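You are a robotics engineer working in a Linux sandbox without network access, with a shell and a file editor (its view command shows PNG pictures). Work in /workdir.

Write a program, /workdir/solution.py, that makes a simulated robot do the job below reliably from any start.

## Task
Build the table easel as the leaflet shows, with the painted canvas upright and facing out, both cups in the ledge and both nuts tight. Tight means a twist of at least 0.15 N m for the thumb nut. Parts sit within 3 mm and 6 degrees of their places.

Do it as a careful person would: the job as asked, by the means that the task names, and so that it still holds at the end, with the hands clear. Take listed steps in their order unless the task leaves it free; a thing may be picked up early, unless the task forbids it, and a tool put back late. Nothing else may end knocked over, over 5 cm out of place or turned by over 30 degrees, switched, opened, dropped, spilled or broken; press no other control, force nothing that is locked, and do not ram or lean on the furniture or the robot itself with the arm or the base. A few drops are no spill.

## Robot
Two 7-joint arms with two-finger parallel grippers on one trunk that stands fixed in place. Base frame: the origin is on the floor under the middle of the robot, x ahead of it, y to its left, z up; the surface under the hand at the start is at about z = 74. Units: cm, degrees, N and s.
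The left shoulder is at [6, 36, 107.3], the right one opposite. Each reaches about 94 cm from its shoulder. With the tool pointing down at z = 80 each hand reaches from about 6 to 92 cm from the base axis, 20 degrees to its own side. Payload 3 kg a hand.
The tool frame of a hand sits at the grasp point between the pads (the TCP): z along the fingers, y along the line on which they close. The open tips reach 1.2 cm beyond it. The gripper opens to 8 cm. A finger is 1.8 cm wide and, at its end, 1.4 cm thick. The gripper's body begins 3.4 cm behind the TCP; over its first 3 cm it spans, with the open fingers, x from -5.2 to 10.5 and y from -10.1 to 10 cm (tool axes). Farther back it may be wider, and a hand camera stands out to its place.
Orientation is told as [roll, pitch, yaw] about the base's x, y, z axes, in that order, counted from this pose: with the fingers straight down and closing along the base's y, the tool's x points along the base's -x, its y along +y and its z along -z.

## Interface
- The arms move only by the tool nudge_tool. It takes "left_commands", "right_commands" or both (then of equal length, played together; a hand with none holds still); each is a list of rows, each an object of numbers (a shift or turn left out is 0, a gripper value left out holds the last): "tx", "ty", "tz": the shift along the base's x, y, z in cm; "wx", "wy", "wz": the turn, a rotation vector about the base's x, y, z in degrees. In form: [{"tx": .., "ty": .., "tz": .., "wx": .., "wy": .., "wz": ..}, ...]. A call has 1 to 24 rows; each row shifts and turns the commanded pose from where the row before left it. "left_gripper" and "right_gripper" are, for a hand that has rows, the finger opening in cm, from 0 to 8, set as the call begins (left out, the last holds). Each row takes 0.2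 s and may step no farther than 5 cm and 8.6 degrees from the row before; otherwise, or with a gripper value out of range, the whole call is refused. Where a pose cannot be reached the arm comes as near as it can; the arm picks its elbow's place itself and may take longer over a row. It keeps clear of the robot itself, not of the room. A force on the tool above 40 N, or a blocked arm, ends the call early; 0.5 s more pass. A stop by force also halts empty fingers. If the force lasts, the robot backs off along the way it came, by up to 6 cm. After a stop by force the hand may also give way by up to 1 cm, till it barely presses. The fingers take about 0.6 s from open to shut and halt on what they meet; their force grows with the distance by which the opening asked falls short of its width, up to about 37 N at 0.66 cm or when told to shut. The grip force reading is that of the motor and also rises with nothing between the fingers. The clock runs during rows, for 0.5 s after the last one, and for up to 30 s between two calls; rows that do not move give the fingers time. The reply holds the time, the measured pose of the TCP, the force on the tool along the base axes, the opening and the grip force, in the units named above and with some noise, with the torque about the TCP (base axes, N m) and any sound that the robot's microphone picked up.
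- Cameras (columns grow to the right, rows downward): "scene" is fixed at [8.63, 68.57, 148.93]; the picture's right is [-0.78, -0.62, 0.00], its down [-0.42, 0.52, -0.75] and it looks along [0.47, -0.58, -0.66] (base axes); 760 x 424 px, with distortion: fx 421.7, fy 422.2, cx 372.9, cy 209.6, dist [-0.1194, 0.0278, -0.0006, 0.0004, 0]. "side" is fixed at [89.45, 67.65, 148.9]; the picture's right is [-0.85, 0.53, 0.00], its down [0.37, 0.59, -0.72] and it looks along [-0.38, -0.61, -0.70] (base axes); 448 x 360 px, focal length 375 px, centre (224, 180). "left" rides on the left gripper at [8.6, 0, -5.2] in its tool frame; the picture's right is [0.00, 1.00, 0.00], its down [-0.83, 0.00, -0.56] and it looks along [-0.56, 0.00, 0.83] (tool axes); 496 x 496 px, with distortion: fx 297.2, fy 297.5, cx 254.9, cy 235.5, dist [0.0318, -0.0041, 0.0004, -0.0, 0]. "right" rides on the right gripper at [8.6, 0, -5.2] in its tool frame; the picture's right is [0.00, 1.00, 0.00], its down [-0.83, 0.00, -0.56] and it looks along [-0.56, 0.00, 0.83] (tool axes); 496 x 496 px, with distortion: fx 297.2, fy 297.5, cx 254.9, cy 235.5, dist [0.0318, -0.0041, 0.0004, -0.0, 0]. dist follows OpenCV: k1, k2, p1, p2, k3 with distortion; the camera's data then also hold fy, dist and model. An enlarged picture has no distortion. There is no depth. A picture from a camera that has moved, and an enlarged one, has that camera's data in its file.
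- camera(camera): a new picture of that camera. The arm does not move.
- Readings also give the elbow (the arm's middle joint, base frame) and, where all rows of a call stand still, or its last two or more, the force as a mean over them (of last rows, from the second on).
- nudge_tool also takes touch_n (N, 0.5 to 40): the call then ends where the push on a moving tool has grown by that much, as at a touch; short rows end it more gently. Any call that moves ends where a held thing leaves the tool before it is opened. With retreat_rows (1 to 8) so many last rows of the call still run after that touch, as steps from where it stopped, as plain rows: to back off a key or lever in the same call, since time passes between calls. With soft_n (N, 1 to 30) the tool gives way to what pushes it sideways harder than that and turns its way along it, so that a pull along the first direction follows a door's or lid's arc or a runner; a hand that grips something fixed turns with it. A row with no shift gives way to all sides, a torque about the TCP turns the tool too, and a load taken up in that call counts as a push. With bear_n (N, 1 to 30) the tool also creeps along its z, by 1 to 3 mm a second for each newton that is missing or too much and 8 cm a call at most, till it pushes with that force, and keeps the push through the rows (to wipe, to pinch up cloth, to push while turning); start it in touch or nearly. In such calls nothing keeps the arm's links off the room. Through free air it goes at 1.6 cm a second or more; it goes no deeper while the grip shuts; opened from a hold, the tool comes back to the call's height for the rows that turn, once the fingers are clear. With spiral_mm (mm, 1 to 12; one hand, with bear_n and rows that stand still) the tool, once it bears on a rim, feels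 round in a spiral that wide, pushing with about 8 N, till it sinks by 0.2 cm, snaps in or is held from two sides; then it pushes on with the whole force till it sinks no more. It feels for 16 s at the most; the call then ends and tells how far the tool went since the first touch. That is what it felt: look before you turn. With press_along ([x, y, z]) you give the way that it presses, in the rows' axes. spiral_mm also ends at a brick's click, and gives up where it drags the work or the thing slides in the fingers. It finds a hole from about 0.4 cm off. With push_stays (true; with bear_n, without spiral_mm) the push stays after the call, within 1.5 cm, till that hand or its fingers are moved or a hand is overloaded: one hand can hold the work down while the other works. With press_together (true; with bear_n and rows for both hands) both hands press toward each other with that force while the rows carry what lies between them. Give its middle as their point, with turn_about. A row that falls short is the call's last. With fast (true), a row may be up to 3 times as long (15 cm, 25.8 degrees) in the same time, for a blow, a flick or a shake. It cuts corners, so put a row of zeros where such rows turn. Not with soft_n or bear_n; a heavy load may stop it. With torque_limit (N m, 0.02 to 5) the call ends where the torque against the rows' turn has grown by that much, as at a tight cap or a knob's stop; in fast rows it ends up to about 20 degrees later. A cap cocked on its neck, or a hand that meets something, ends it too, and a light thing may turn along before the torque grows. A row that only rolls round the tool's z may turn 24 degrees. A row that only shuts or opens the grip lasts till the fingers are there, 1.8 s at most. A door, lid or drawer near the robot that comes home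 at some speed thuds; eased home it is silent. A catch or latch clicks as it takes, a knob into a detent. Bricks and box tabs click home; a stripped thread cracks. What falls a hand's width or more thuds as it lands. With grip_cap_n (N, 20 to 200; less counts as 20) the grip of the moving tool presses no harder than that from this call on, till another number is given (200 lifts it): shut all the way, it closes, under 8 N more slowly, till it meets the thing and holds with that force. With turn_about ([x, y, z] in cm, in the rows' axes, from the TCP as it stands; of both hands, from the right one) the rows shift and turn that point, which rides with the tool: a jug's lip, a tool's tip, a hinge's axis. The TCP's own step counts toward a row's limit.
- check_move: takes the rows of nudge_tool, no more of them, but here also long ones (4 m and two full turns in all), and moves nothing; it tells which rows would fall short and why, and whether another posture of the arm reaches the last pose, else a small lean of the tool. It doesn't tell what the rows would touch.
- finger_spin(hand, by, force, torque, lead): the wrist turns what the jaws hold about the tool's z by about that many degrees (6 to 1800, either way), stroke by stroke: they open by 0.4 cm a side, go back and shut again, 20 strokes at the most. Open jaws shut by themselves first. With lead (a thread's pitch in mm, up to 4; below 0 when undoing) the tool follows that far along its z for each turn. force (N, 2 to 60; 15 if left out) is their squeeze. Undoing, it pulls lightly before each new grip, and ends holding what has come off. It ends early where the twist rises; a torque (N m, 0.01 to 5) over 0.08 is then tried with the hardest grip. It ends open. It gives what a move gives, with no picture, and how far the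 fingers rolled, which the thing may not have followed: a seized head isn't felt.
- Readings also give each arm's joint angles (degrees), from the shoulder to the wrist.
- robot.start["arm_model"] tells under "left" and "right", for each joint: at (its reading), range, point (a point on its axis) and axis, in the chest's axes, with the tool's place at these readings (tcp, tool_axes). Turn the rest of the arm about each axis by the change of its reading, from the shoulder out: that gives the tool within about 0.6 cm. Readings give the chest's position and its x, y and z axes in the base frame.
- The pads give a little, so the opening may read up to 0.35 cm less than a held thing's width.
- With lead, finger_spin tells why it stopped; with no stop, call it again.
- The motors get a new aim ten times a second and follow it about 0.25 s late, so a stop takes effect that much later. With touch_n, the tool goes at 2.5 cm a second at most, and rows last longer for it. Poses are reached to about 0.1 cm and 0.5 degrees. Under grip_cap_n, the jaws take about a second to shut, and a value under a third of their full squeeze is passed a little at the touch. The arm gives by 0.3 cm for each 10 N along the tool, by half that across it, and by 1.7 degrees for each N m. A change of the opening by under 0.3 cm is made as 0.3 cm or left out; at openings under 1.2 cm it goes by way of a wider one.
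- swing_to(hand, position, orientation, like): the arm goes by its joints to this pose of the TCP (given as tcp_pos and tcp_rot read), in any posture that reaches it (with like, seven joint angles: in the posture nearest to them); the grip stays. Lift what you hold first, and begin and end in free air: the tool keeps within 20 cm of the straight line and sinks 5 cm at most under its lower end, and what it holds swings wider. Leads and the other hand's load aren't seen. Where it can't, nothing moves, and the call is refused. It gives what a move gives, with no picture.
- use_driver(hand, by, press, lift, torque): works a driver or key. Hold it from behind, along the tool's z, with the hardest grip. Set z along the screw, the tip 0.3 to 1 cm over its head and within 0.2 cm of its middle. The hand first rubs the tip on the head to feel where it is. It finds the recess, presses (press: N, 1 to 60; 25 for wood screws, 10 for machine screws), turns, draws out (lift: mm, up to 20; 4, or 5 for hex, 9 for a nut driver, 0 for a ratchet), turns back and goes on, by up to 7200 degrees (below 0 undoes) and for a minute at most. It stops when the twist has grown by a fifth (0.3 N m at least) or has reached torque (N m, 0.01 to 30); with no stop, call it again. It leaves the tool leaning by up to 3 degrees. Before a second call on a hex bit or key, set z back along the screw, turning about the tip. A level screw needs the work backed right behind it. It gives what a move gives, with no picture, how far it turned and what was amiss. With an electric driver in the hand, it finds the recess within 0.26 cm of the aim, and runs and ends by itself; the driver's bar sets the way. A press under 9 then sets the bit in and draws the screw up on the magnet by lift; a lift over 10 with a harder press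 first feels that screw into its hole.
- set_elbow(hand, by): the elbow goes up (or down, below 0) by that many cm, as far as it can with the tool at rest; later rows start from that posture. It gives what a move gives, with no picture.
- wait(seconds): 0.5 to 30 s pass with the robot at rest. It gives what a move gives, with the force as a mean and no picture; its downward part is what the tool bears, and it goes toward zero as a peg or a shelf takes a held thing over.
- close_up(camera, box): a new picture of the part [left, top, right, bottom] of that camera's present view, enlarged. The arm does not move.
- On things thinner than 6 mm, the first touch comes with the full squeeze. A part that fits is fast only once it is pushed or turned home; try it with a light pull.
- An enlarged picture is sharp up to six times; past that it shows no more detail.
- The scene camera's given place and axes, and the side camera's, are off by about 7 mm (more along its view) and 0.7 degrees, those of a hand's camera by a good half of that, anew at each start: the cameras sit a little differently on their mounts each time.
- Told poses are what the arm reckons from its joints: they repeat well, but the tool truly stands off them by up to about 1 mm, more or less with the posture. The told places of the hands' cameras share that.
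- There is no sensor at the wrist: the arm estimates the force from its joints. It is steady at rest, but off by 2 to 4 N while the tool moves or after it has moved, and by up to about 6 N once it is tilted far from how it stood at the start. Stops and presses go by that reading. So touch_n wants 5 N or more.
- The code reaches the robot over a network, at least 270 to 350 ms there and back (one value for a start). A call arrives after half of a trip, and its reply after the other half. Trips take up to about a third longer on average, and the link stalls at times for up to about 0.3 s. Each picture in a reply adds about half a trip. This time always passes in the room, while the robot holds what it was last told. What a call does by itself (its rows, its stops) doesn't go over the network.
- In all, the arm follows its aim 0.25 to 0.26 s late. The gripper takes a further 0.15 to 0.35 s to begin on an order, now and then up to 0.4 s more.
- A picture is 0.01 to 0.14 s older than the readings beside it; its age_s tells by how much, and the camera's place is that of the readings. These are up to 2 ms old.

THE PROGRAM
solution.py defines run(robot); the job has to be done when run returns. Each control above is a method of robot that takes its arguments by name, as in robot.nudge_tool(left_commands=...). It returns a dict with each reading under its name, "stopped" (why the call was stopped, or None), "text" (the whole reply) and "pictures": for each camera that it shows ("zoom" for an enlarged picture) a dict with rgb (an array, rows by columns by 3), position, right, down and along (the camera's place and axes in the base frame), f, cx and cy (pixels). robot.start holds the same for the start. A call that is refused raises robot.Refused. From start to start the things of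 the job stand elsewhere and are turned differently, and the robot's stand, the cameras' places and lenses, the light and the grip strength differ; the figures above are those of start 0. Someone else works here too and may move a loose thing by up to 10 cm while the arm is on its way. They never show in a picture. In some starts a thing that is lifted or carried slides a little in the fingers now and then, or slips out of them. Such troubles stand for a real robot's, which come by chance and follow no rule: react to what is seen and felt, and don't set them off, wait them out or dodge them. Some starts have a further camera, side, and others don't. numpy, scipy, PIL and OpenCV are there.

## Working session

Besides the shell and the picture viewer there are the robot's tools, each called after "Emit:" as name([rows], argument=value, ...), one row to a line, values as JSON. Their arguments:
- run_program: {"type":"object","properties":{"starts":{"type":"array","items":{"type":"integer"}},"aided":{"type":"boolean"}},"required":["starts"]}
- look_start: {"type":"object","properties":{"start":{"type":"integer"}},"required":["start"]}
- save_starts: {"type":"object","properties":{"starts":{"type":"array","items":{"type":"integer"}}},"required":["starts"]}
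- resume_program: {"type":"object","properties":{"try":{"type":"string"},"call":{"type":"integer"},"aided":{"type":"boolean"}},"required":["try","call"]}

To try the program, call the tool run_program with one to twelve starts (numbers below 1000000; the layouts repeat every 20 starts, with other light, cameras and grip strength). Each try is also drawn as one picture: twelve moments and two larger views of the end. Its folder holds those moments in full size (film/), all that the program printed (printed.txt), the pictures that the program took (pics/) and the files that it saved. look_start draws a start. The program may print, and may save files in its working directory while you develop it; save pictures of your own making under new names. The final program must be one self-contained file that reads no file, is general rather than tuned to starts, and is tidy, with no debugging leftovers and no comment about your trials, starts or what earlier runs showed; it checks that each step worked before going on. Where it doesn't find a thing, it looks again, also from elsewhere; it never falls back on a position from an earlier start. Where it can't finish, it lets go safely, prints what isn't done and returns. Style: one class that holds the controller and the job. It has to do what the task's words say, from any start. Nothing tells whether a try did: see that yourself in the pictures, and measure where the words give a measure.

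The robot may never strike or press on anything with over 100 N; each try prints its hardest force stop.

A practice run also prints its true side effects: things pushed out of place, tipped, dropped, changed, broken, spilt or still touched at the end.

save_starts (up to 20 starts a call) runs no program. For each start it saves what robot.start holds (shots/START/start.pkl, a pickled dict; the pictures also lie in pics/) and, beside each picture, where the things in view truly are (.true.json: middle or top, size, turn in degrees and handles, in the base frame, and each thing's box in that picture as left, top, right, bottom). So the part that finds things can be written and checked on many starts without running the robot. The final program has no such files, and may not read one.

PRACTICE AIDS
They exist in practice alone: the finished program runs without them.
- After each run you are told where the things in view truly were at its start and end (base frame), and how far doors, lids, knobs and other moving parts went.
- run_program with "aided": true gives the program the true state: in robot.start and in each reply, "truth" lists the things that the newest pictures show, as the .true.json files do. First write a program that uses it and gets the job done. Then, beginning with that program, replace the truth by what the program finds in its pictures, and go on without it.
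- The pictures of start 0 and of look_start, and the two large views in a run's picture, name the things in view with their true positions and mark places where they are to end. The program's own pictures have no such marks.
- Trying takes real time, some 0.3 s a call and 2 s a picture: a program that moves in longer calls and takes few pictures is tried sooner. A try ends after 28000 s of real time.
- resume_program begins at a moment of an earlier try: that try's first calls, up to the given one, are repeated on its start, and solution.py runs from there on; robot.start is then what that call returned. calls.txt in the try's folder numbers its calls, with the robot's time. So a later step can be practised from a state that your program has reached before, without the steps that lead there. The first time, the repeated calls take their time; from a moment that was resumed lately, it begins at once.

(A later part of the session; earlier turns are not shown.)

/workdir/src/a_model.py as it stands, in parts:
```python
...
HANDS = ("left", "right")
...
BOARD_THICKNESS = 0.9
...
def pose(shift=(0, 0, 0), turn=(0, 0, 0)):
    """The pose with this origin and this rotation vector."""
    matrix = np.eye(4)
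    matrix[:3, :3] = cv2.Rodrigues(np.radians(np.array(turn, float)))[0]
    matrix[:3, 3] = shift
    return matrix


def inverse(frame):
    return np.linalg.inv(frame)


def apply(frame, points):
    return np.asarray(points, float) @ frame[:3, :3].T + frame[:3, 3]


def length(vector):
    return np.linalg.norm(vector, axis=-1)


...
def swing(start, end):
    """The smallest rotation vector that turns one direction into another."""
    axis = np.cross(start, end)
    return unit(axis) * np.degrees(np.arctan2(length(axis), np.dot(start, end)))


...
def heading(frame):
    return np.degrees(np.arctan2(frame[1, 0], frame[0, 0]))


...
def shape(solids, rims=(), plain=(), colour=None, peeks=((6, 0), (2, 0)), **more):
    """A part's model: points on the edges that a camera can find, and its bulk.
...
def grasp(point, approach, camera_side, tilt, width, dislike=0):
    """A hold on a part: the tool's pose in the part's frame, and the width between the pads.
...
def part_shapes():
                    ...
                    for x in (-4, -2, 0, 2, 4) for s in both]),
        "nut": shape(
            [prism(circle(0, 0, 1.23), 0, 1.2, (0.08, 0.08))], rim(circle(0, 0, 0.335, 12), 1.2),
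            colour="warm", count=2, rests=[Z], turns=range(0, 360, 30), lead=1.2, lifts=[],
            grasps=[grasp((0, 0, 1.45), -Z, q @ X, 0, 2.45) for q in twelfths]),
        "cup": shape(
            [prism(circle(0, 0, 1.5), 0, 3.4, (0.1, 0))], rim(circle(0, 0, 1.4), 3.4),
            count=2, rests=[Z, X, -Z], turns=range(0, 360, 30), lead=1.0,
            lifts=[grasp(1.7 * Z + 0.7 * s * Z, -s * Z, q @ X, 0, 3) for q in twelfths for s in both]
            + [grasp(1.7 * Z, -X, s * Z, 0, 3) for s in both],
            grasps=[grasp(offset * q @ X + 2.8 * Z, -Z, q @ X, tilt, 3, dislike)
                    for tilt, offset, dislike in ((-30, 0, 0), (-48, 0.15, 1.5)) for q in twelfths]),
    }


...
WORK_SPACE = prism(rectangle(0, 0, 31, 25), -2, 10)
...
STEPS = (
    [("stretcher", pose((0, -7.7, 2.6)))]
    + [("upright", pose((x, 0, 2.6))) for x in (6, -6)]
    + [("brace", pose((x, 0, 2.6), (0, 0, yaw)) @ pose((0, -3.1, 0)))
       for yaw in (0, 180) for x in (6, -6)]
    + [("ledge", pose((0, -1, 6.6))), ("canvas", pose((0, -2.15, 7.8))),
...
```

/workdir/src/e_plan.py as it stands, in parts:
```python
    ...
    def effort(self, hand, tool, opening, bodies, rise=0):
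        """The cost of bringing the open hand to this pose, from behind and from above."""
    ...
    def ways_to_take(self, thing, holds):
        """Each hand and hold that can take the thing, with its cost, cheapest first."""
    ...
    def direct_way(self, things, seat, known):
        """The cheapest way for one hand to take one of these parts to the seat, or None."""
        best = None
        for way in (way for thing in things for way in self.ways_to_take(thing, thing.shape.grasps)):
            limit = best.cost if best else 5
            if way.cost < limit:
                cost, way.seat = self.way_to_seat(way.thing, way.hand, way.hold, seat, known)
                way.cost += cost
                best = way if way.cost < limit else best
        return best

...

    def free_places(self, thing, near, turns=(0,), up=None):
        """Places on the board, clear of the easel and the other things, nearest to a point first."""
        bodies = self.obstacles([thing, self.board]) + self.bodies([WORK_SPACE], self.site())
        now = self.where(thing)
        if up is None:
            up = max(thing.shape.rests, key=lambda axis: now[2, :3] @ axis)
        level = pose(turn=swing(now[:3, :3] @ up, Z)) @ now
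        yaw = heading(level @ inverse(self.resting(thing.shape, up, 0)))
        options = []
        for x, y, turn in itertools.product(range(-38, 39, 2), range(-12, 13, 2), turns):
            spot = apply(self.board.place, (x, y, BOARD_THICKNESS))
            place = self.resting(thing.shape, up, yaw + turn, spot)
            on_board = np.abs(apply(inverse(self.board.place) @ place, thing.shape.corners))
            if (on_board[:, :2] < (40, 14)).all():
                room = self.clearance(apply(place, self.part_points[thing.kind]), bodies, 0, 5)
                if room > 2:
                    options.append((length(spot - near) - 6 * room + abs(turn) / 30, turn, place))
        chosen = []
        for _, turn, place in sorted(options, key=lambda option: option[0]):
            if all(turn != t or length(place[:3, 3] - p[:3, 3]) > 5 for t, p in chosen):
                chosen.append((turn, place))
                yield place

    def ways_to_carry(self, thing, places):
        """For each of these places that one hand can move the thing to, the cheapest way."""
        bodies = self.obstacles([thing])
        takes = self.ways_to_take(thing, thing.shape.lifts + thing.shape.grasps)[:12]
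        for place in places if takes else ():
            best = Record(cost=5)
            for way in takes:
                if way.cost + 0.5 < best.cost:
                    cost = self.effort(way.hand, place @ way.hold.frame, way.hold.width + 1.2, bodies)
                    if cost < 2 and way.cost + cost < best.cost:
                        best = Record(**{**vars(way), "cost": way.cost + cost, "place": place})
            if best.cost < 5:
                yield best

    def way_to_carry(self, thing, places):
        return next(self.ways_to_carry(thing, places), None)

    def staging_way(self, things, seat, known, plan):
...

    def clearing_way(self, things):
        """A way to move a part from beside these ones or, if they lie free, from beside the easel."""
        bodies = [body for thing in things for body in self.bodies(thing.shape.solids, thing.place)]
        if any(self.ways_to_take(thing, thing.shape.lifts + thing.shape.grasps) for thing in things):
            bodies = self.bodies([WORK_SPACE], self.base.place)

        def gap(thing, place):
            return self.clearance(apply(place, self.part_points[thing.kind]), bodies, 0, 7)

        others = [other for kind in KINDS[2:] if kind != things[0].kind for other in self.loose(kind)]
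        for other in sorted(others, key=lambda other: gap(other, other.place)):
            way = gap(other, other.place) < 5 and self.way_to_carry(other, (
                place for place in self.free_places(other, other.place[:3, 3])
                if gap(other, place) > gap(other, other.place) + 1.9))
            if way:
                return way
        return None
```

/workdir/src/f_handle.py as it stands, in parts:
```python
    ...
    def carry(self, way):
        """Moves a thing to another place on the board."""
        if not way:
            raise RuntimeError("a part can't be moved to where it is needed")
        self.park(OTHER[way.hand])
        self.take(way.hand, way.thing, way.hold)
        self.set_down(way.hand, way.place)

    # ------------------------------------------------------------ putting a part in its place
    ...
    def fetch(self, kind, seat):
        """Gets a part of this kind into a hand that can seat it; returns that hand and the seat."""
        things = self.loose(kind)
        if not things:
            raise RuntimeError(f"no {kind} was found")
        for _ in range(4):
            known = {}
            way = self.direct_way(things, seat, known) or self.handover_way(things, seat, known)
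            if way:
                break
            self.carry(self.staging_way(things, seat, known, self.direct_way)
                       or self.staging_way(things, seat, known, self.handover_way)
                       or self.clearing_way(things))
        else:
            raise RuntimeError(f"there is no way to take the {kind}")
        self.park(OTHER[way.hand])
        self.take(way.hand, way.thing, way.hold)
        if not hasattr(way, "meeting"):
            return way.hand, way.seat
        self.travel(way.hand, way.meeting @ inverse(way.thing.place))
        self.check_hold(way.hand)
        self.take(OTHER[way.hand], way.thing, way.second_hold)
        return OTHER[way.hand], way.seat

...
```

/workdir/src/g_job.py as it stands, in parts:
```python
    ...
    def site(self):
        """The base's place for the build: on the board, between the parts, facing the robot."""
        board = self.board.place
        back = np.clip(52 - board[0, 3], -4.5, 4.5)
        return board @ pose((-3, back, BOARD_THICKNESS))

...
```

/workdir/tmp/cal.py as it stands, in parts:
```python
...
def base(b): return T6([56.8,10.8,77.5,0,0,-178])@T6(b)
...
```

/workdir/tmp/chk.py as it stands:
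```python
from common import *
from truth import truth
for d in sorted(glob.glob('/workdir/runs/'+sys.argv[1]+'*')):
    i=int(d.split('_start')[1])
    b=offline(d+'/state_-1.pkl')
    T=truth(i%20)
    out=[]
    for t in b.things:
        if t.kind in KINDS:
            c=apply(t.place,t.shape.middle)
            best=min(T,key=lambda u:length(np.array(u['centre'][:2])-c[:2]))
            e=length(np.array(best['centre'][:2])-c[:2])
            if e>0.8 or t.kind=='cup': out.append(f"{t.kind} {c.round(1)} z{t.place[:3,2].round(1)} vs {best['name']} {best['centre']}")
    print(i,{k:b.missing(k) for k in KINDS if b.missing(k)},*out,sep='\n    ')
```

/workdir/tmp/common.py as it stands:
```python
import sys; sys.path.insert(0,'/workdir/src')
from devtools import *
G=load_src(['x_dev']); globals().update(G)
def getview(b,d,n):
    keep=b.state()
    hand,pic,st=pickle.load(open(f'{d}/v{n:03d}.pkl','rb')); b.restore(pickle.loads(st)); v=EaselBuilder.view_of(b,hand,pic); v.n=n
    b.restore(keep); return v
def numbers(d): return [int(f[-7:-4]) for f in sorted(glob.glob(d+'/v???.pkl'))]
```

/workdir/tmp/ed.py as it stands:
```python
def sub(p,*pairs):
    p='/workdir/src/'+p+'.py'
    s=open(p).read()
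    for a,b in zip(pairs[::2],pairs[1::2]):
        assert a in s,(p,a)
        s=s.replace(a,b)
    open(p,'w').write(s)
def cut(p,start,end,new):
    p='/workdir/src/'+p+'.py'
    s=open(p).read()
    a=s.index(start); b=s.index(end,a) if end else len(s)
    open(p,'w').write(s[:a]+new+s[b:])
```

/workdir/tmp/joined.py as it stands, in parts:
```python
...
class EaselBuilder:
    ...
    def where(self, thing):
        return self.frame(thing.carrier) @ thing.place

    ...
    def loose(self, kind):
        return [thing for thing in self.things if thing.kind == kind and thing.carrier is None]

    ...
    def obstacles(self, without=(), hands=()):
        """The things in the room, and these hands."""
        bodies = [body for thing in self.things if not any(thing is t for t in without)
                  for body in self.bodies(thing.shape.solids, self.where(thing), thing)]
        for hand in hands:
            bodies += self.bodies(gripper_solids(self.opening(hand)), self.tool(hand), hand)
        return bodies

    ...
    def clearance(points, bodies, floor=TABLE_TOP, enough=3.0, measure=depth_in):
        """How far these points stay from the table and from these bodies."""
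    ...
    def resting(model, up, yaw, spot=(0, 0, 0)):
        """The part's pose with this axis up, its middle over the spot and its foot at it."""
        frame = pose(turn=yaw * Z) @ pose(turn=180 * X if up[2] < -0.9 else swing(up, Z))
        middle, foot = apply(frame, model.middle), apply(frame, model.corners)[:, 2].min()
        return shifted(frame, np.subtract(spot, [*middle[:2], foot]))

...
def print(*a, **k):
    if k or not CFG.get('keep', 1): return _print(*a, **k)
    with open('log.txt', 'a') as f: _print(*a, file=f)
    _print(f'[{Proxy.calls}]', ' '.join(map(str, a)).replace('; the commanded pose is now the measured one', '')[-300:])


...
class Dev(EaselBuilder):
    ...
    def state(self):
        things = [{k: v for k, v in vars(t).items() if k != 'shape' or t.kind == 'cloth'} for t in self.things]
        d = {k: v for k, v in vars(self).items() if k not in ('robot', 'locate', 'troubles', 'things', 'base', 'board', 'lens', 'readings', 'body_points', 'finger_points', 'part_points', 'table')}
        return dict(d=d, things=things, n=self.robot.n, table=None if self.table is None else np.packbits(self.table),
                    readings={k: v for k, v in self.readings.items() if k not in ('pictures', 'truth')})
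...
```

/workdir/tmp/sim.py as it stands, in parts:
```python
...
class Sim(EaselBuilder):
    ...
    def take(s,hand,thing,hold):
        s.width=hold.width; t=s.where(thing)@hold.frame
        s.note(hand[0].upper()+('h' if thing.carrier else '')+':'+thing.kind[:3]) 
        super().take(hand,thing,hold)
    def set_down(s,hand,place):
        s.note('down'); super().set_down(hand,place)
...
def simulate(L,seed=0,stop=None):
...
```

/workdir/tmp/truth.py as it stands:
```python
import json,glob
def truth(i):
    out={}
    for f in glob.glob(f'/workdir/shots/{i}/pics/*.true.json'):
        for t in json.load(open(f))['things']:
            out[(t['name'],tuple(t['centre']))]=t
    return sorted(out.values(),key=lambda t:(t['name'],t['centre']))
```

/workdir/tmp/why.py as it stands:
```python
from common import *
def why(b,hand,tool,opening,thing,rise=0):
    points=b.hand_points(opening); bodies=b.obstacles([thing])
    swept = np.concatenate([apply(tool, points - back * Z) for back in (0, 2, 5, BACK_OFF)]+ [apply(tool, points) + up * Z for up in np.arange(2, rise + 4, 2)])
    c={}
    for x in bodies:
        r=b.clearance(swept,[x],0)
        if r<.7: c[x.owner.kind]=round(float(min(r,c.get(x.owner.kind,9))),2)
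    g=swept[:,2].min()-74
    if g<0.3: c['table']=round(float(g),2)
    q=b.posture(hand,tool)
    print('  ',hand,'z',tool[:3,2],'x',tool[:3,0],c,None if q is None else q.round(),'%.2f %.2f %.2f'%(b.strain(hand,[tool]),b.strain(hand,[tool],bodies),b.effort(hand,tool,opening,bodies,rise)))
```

```bash
cd /workdir && export OMP_NUM_THREADS=1 OPENBLAS_NUM_THREADS=1; python3 tmp/chk.py 033 | grep -v "dipper" ; (V=1 timeout 540 python3 tmp/sim.py 0 9 11 12 13 14 > tmp/s1.txt 2>&1 &  V=1 timeout 540 python3 tmp/sim.py 0 10 15 16 17 18 19 > tmp/s2.txt 2>&1; wait); cat tmp/s1.txt tmp/s2.txt
```

```text
110
    {}
111
    {}
112
    {}
113
    {}
116
    {}
119
    {}
L9 s0 bad=0 106s max 61s R:nut down R:bas down | L:str Rh:str | L:upr | L:upr | L:bra Rh:bra | L:bra Rh:bra | R:bra Lh:bra | L:bra down R:bra Lh:bra | L:led down L:led | R:can | R:rai | R:nut | L:nut | R:cup | L:cup |
L11 s0 bad=1 46s max 8s R:nut down R:bas down | L:str Rh:str | L:upr | L:upr | L:bra Rh:bra | L:bra Rh:bra | R:bra Lh:bra | R:bra Lh:bra | L:led | R:can | R:rai | R:nut | L:nut | R:cup | 
   !!13 cup: a part can't be moved to where it is needed [(array([66.9, 10.9, 75.5]), array([ 1.,  0., -0.]))] 

L12 s0 bad=0 43s max 5s L:nut down R:bas down | L:str Rh:str | L:upr | L:upr | L:bra Rh:bra | L:bra Rh:bra | R:bra Lh:bra | R:bra Lh:bra | L:led | R:can | R:rai | R:nut | L:nut | R:cup | L:cup |
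L13 s0 bad=0 73s max 23s R:cup down R:nut down L:bas down | L:str Rh:str | L:upr | L:upr | L:bra Rh:bra | L:bra Rh:bra | R:bra Lh:bra | L:bra down R:bra Lh:bra | L:led | R:can | R:rai | R:nut | L:nut | R:cup | L:cup down L:cup |
L14 s0 bad=0 45s max 6s L:nut down R:bas down | L:str Rh:str | L:upr | R:upr | L:bra Rh:bra | L:bra Rh:bra | L:bra Rh:bra | R:bra Lh:bra | L:led down R:led | R:can | R:rai | L:nut | R:nut | R:cup | L:cup |
L10 s0 bad=1 45s max 6s R:cup down L:nut down R:nut down R:bas down | L:str Rh:str | L:upr | L:upr | L:bra Rh:bra | L:bra Rh:bra | R:bra Lh:bra | R:bra Lh:bra | L:led down L:led | R:can | R:rai | L:nut | R:nut | R:cup | 
   !!13 cup: a part can't be moved to where it is needed [(array([54.1, -6. , 76.3]), array([ 1., -0.,  0.]))] 

L15 s0 bad=0 49s max 17s L:nut down L:bas down | L:str Rh:str | R:upr | L:upr | L:bra Rh:bra | L:bra Rh:bra | L:bra Rh:bra | R:bra Lh:bra | L:led | R:can | R:rai | L:nut | R:nut | R:cup | R:cup down L:cup |
L16 s0 bad=1 151s max 111s L:cup down R:nut down R:bas down | L:str Rh:str | L:upr | L:upr | L:bra Rh:bra | L:bra Rh:bra | R:bra Lh:bra | R:bra Lh:bra | L:led | R:can | R:rai | R:nut | L:nut | R:cup | 
   !!13 cup: a part can't be moved to where it is needed [(array([56.1, 45.4, 76.6]), array([ 0.,  0., -1.]))] 

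L17 s0 bad=0 39s max 5s R:bas down | L:str Rh:str | L:upr | L:upr | L:bra Rh:bra | L:bra Rh:bra | L:bra Rh:bra | R:bra Lh:bra | L:led | R:can | R:rai | L:nut | R:nut | L:cup | L:cup |
L18 s0 bad=0 44s max 6s R:nut down R:bas down | L:str Rh:str | L:upr | L:upr | L:bra Rh:bra | L:bra Rh:bra | R:bra Lh:bra | R:bra Lh:bra | L:led | R:can | L:rai | R:nut | L:nut | R:cup | L:cup |
L19 s0 bad=0 46s max 6s R:nut down R:bas down | L:str Rh:str | L:upr | R:upr Lh:upr | L:bra Rh:bra | L:bra Rh:bra | R:bra Lh:bra | R:bra Lh:bra | L:led | R:can | R:rai | R:nut | L:nut | R:cup | L:cup |
```

```bash
cd /workdir && export OMP_NUM_THREADS=1 OPENBLAS_NUM_THREADS=1; cat > tmp/t2.py <<'E'
from sim import *
from why import why
L,seed,step=map(int,sys.argv[1:4])
b=simulate(L,seed,stop=step); kind,seat=STEPS[step]
pickle.dump(Dev.state(Record(**vars(b),) if 0 else b) if 0 else None,open('/dev/null','wb'))
th=b.loose(kind)[0]; print(th.place.round(2)); print('base',b.base.place[:3,3],[(t.kind,apply(t.place,t.shape.middle).round()) for t in b.things if t.carrier is None])
for hand in HANDS:
    for h in th.shape.grasps+th.shape.lifts:
        if (th.place@h.frame)[2,2]<-.5: why(b,hand,th.place@h.frame,h.width+1.6,th)
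E
sed -i '/pickle.dump/d' tmp/t2.py; python3 tmp/t2.py 10 0 13 > tmp/s1.txt 2>&1 & python3 tmp/t2.py 11 0 13 > tmp/s2.txt 2>&1; wait; cat tmp/s1.txt tmp/s2.txt
```

```text
[[ 0.   -0.06 -1.   55.76]
 [ 0.    1.   -0.06 -5.89]
 [ 1.   -0.    0.   76.33]
 [ 0.    0.    0.    1.  ]]
base [53.41 15.   74.84] [('board', array([58., 12., 74.])), ('leaflet', array([94.,  5., 87.])), ('base', array([53., 15., 76.])), ('cloth', array([ 54., -49.,  76.])), ('cloth', array([ 83., -47.,  76.])), ('holder', array([ 70., -10.,  75.])), ('cup', array([54., -6., 76.]))]
   left z [ 0.86  0.05 -0.5 ] x [0.5  0.03 0.87] {'board': -0.42, 'ledge': -0.41, 'table': 0.01} [111.  82. -60. 121.  -1.  -6. -83.] 1.39 1.82 inf
   left z [ 0.67  0.04 -0.74] x [0.74 0.05 0.67] {'board': 0.16, 'ledge': -0.88, 'cup': -0.26} [ 94.  59. -49. 120. -11.  -3. -96.] 0.62 0.63 inf
   left z [ 0.69 -0.33 -0.64] x [0.72 0.38 0.58] {'board': -0.45, 'ledge': 0.33, 'stretcher': 0.41, 'table': -1.63} None inf inf inf
   left z [ 0.64  0.41 -0.64] x [ 0.76 -0.29  0.58] {'board': -0.45, 'ledge': 0.28, 'table': -1.63} [ 89.  57. -41. 107. -31.  33. -99.] 0.42 0.52 inf
   left z [-0. -0. -1.] x [ 1.    0.06 -0.  ] {'board': 0.3, 'ledge': -0.9, 'cup': -1.23} [  41.   43.   -0.  105.   -0.   32. -135.] 0.00 inf inf
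   left z [-0. -0. -1.] x [-1.   -0.06  0.  ] {'board': 0.3, 'ledge': -0.9, 'cup': -1.23} [ 41.  43.  -0. 105.  -0.  32.  45.] 0.00 inf inf
   right z [ 0.86  0.05 -0.5 ] x [0.5  0.03 0.87] {'board': -0.42, 'ledge': -0.41, 'table': 0.01} None inf inf inf
   right z [ 0.67  0.04 -0.74] x [0.74 0.05 0.67] {'board': 0.16, 'ledge': -0.88, 'cup': -0.26} [  82.   53.  -40.  137.    8.  -27. -129.] 1.73 1.75 inf
   right z [ 0.69 -0.33 -0.64] x [0.72 0.38 0.58] {'board': -0.45, 'ledge': 0.33, 'stretcher': 0.41, 'table': -1.63} [ 101.   64.  -57.  130.  -19.    4. -110.] 0.95 2.46 inf
   right z [ 0.64  0.41 -0.64] x [ 0.76 -0.29  0.58] {'board': -0.45, 'ledge': 0.28, 'table': -1.63} None inf inf inf
   right z [-0. -0. -1.] x [ 1.    0.06 -0.  ] {'board': 0.3, 'ledge': -0.9, 'cup': -1.23} [  32.   34.   -0.  122.    0.   24. -152.] 0.13 0.23 inf
   right z [-0. -0. -1.] x [-1.   -0.06  0.  ] {'board': 0.3, 'ledge': -0.9, 'cup': -1.23} [ 32.  34.  -0. 122.   0.  24.  28.] 0.13 0.23 inf
[[ 0.01 -0.01  1.   65.16]
 [-0.   -1.   -0.01 10.94]
 [ 1.    0.   -0.01 75.56]
 [ 0.    0.    0.    1.  ]]
base [51.66 25.04 74.85] [('board', array([47., 22., 74.])), ('leaflet', array([80.,  9., 87.])), ('base', array([52., 25., 76.])), ('cloth', array([ 43., -39.,  76.])), ('cloth', array([ 72., -37.,  76.])), ('holder', array([58., -0., 75.])), ('cup', array([67., 11., 76.]))]
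   left z [-0.68  0.   -0.74] x [-0.74  0.    0.68] {'leaflet': -5.8, 'table': 0.19} None inf inf inf
   left z [-0.67  0.38 -0.64] x [-0.74 -0.33  0.59] {'leaflet': -6.71, 'table': -2.47} None inf inf inf
   left z [-0.68 -0.37 -0.64] x [-0.73  0.34  0.59] {'leaflet': -5.71, 'table': -2.47} None inf inf inf
   left z [-0.01  0.   -1.  ] x [-1.    0.01  0.01] {} [22. 46.  0. 99.  0. 35. 22.] 0.00 inf inf
   left z [-0.01  0.   -1.  ] x [ 1.   -0.01 -0.01] {'leaflet': -2.47} [  22.   46.    0.   99.    0.   35. -158.] 0.00 inf inf
   right z [-0.68  0.   -0.74] x [-0.74  0.    0.68] {'leaflet': -5.8, 'table': 0.19} None inf inf inf
   right z [-0.67  0.38 -0.64] x [-0.74 -0.33  0.59] {'leaflet': -6.71, 'table': -2.47} None inf inf inf
   right z [-0.68 -0.37 -0.64] x [-0.73  0.34  0.59] {'leaflet': -5.71, 'table': -2.47} None inf inf inf
   right z [-0.01  0.   -1.  ] x [-1.    0.01  0.01] {} [37. 67.  0. 59.  0. 54. 38.] 0.12 0.13 0.43
   right z [-0.01  0.   -1.  ] x [ 1.   -0.01 -0.01] {'leaflet': -2.47} [  37.   67.    0.   59.    0.   55. -142.] 0.12 0.13 inf
```

```bash
cd /workdir && export OMP_NUM_THREADS=1 OPENBLAS_NUM_THREADS=1; cat > tmp/e.py <<'E'
from ed import *
sub('a_model','''            lifts=[grasp(1.7 * Z + 0.7 * s * Z, -s * Z, q @ X, 0, 3) for q in twelfths for s in both]
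            + [grasp(1.7 * Z, -X, s * Z, 0, 3) for s in both],''','''            lifts=[grasp(1.7 * Z + 0.7 * s * Z, -s * Z, q @ X, 0, 3) for q in twelfths for s in both]
            + [grasp(0.15 * q @ X + 0.8 * Z, Z, q @ X, -45, 3, 0.5) for q in twelfths]
            + [grasp(1.7 * Z, -X, s * Z, 0, 3) for s in both]
            + [grasp(0.8 * X + 1.7 * Z, -X, s * Y, 0, 3.4, 1) for s in both],''')
cut('e_plan','    def free_places(','    def clearing_way','''    def free_places(self, thing, near, turns=(0,), up=None):
        """Places on the board, clear of the easel and the other things, nearest to a point first."""
        bodies = self.obstacles([thing, self.board]) + self.bodies([WORK_SPACE], self.site())
        now = self.where(thing)
        if up is None:
            up = self.rests_of(thing)[0]
        level = pose(turn=swing(now[:3, :3] @ up, Z)) @ now
        yaw = heading(level @ inverse(self.resting(thing.shape, up, 0)))
        options = []
        for x, y, turn in itertools.product(range(-38, 39, 2), range(-12, 13, 2), turns):
            spot = apply(self.board.place, (x, y, BOARD_THICKNESS))
            place = self.resting(thing.shape, up, yaw + turn, spot)
            on_board = np.abs(apply(inverse(self.board.place) @ place, thing.shape.corners))
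            if (on_board[:, :2] < (40, 14)).all():
                room = self.clearance(apply(place, self.part_points[thing.kind]), bodies, 0, 5)
                if room > 2:
                    options.append((length(spot - near) - 6 * room + abs(turn) / 30, turn, place))
        chosen = []
        for _, turn, place in sorted(options, key=lambda option: option[0]):
            if all(turn != t or length(place[:3, 3] - p[:3, 3]) > 5 for t, p in chosen):
                chosen.append((turn, place))
                yield place

    def rests_of(self, thing):
        """The part's axes that can point up, the one that now does so first."""
        return sorted(thing.shape.rests, key=lambda axis: -self.where(thing)[2, :3] @ axis)

    def ways_to_carry(self, thing, places):
        """For each of these places that one hand can move the thing to, the cheapest way."""
        bodies = self.obstacles([thing])
        takes = self.ways_to_take(thing, thing.shape.lifts + thing.shape.grasps)
        twins = [pose(turn=turn * Z) for turn in thing.shape.turns]
        for place in places if takes else ():
            best, tried = Record(cost=6), 0
            for way in takes:
                twin = min(twins, key=lambda twin: (place @ twin @ way.hold.frame)[2, 2].round(1))
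                tool = place @ twin @ way.hold.frame
                if way.cost + 0.5 < best.cost and tool[2, 2] < -0.5 and tried < 12:
                    cost, tried = self.effort(way.hand, tool, way.hold.width + 1.2, bodies), tried + 1
                    if cost < 2 and way.cost + cost < best.cost:
                        best = Record(**{**vars(way), "cost": way.cost + cost}, place=place, twin=twin)
            if best.cost < 6:
                yield best

    def way_to_carry(self, thing, places):
        return next(self.ways_to_carry(thing, places), None)

    def staging_ways(self, thing, seat, up):
        """Ways to set the part down, with this axis up, between where it lies and its seat."""
        round_foot = abs(up[2]) == 1 and len(thing.shape.turns) > 4
        near = (thing.place[:3, 3] + apply(self.base.place, seat[:3, 3] * [3, 0, 0])) / 2
        places = self.free_places(thing, near, range(-135, 181, 180 if round_foot else 45), up)
        return self.ways_to_carry(thing, list(itertools.islice(places, 60)))

    def staging_way(self, things, seat, known):
        """A way to move one of these parts to where there is a cheap way on to the seat."""
        best = (np.inf, None)
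        for rest, plan in itertools.product(range(len(things[0].shape.rests)),
                                            (self.direct_way, self.handover_way)):
            for thing in things:
                lying = thing.place
                for way in self.staging_ways(thing, seat, self.rests_of(thing)[rest]):
                    thing.place = way.place
                    onward = way.cost + 1 < best[0] and plan([thing], seat, known)
                    thing.place = lying
                    if onward and way.cost + onward.cost < best[0]:
                        best = (way.cost + onward.cost, way)
                    if best[0] < 2.5:
                        break
            if best[1]:
                break
        return best[1]

    def freeing_way(self, things):
        """A way to move one of these parts to an open place that both hands reach."""
        middle = self.base.place[:3, 3] - 30 * Y
        for thing in things:
            places = self.free_places(thing, middle, range(-135, 181, 45))
            way = length(thing.place[:3, 3] - middle) > 8 and self.way_to_carry(
                thing, itertools.islice(places, 60))
            if way and length(way.place[:3, 3] - thing.place[:3, 3]) > 5:
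                return way
        return None

''')
sub('f_handle','''            self.carry(self.staging_way(things, seat, known, self.direct_way)
                       or self.staging_way(things, seat, known, self.handover_way)
                       or self.clearing_way(things))''','''            self.carry(self.staging_way(things, seat, known) or self.freeing_way(things)
                       or self.clearing_way(things))''',
'''        self.take(way.hand, way.thing, way.hold)
        self.set_down(way.hand, way.place)''','''        self.take(way.hand, way.thing, way.hold)
        way.thing.place = way.thing.place @ inverse(way.twin)
        self.set_down(way.hand, way.place)''')
sub('e_plan','''            limit = best.cost if best else 5
''','''            limit = best.cost if best else 6
''')
E
python3 tmp/e.py;  (V=1 timeout 540 python3 tmp/sim.py 0 11 16 3 > tmp/s1.txt 2>&1 &  V=1 timeout 540 python3 tmp/sim.py 0 10 15 13 9 > tmp/s2.txt 2>&1; wait); cat tmp/s1.txt tmp/s2.txt
```

```text
L11 s0 bad=0 57s max 19s R:nut down R:bas down | L:str Rh:str | L:upr | L:upr | L:bra Rh:bra | L:bra Rh:bra | R:bra Lh:bra | R:bra Lh:bra | L:led | R:can | R:rai | R:nut | L:nut | R:cup | R:cup down L:cup |
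L16 s0 bad=0 148s max 108s L:cup down R:nut down R:bas down | L:str Rh:str | L:upr | L:upr | L:bra Rh:bra | L:bra Rh:bra | R:bra Lh:bra | R:bra Lh:bra | L:led | R:can | R:rai | R:nut | L:nut | R:cup | L:cup down R:cup Lh:cup |
L3 s0 bad=0 57s max 18s L:nut down R:bas down | L:str Rh:str | L:upr | L:upr | L:bra Rh:bra | L:bra Rh:bra | L:bra Rh:bra | R:bra down R:bra Lh:bra | L:led | R:can | L:rai | L:nut | L:nut | L:cup | R:cup Lh:cup |
L10 s0 bad=0 43s max 5s R:cup down L:nut down R:nut down R:bas down | L:str Rh:str | L:upr | L:upr | L:bra Rh:bra | L:bra Rh:bra | R:bra Lh:bra | R:bra Lh:bra | L:led down L:led | R:can | R:rai | L:nut | R:nut | R:cup | R:cup Lh:cup |
L15 s0 bad=0 34s max 4s L:nut down L:bas down | L:str Rh:str | R:upr | L:upr | L:bra Rh:bra | L:bra Rh:bra | L:bra Rh:bra | R:bra Lh:bra | L:led | R:can | R:rai | L:nut | R:nut | R:cup | R:cup Lh:cup |
L13 s0 bad=0 65s max 23s R:cup down R:nut down L:bas down | L:str Rh:str | L:upr | L:upr | L:bra Rh:bra | L:bra Rh:bra | R:bra Lh:bra | L:bra down R:bra Lh:bra | L:led | R:can | R:rai | R:nut | L:nut | R:cup | R:cup Lh:cup |
L9 s0 bad=0 108s max 61s R:nut down R:bas down | L:str Rh:str | L:upr | L:upr | L:bra Rh:bra | L:bra Rh:bra | R:bra Lh:bra | L:bra down R:bra Lh:bra | L:led down L:led | R:can | R:rai | R:nut | L:nut | R:cup | L:cup |
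```

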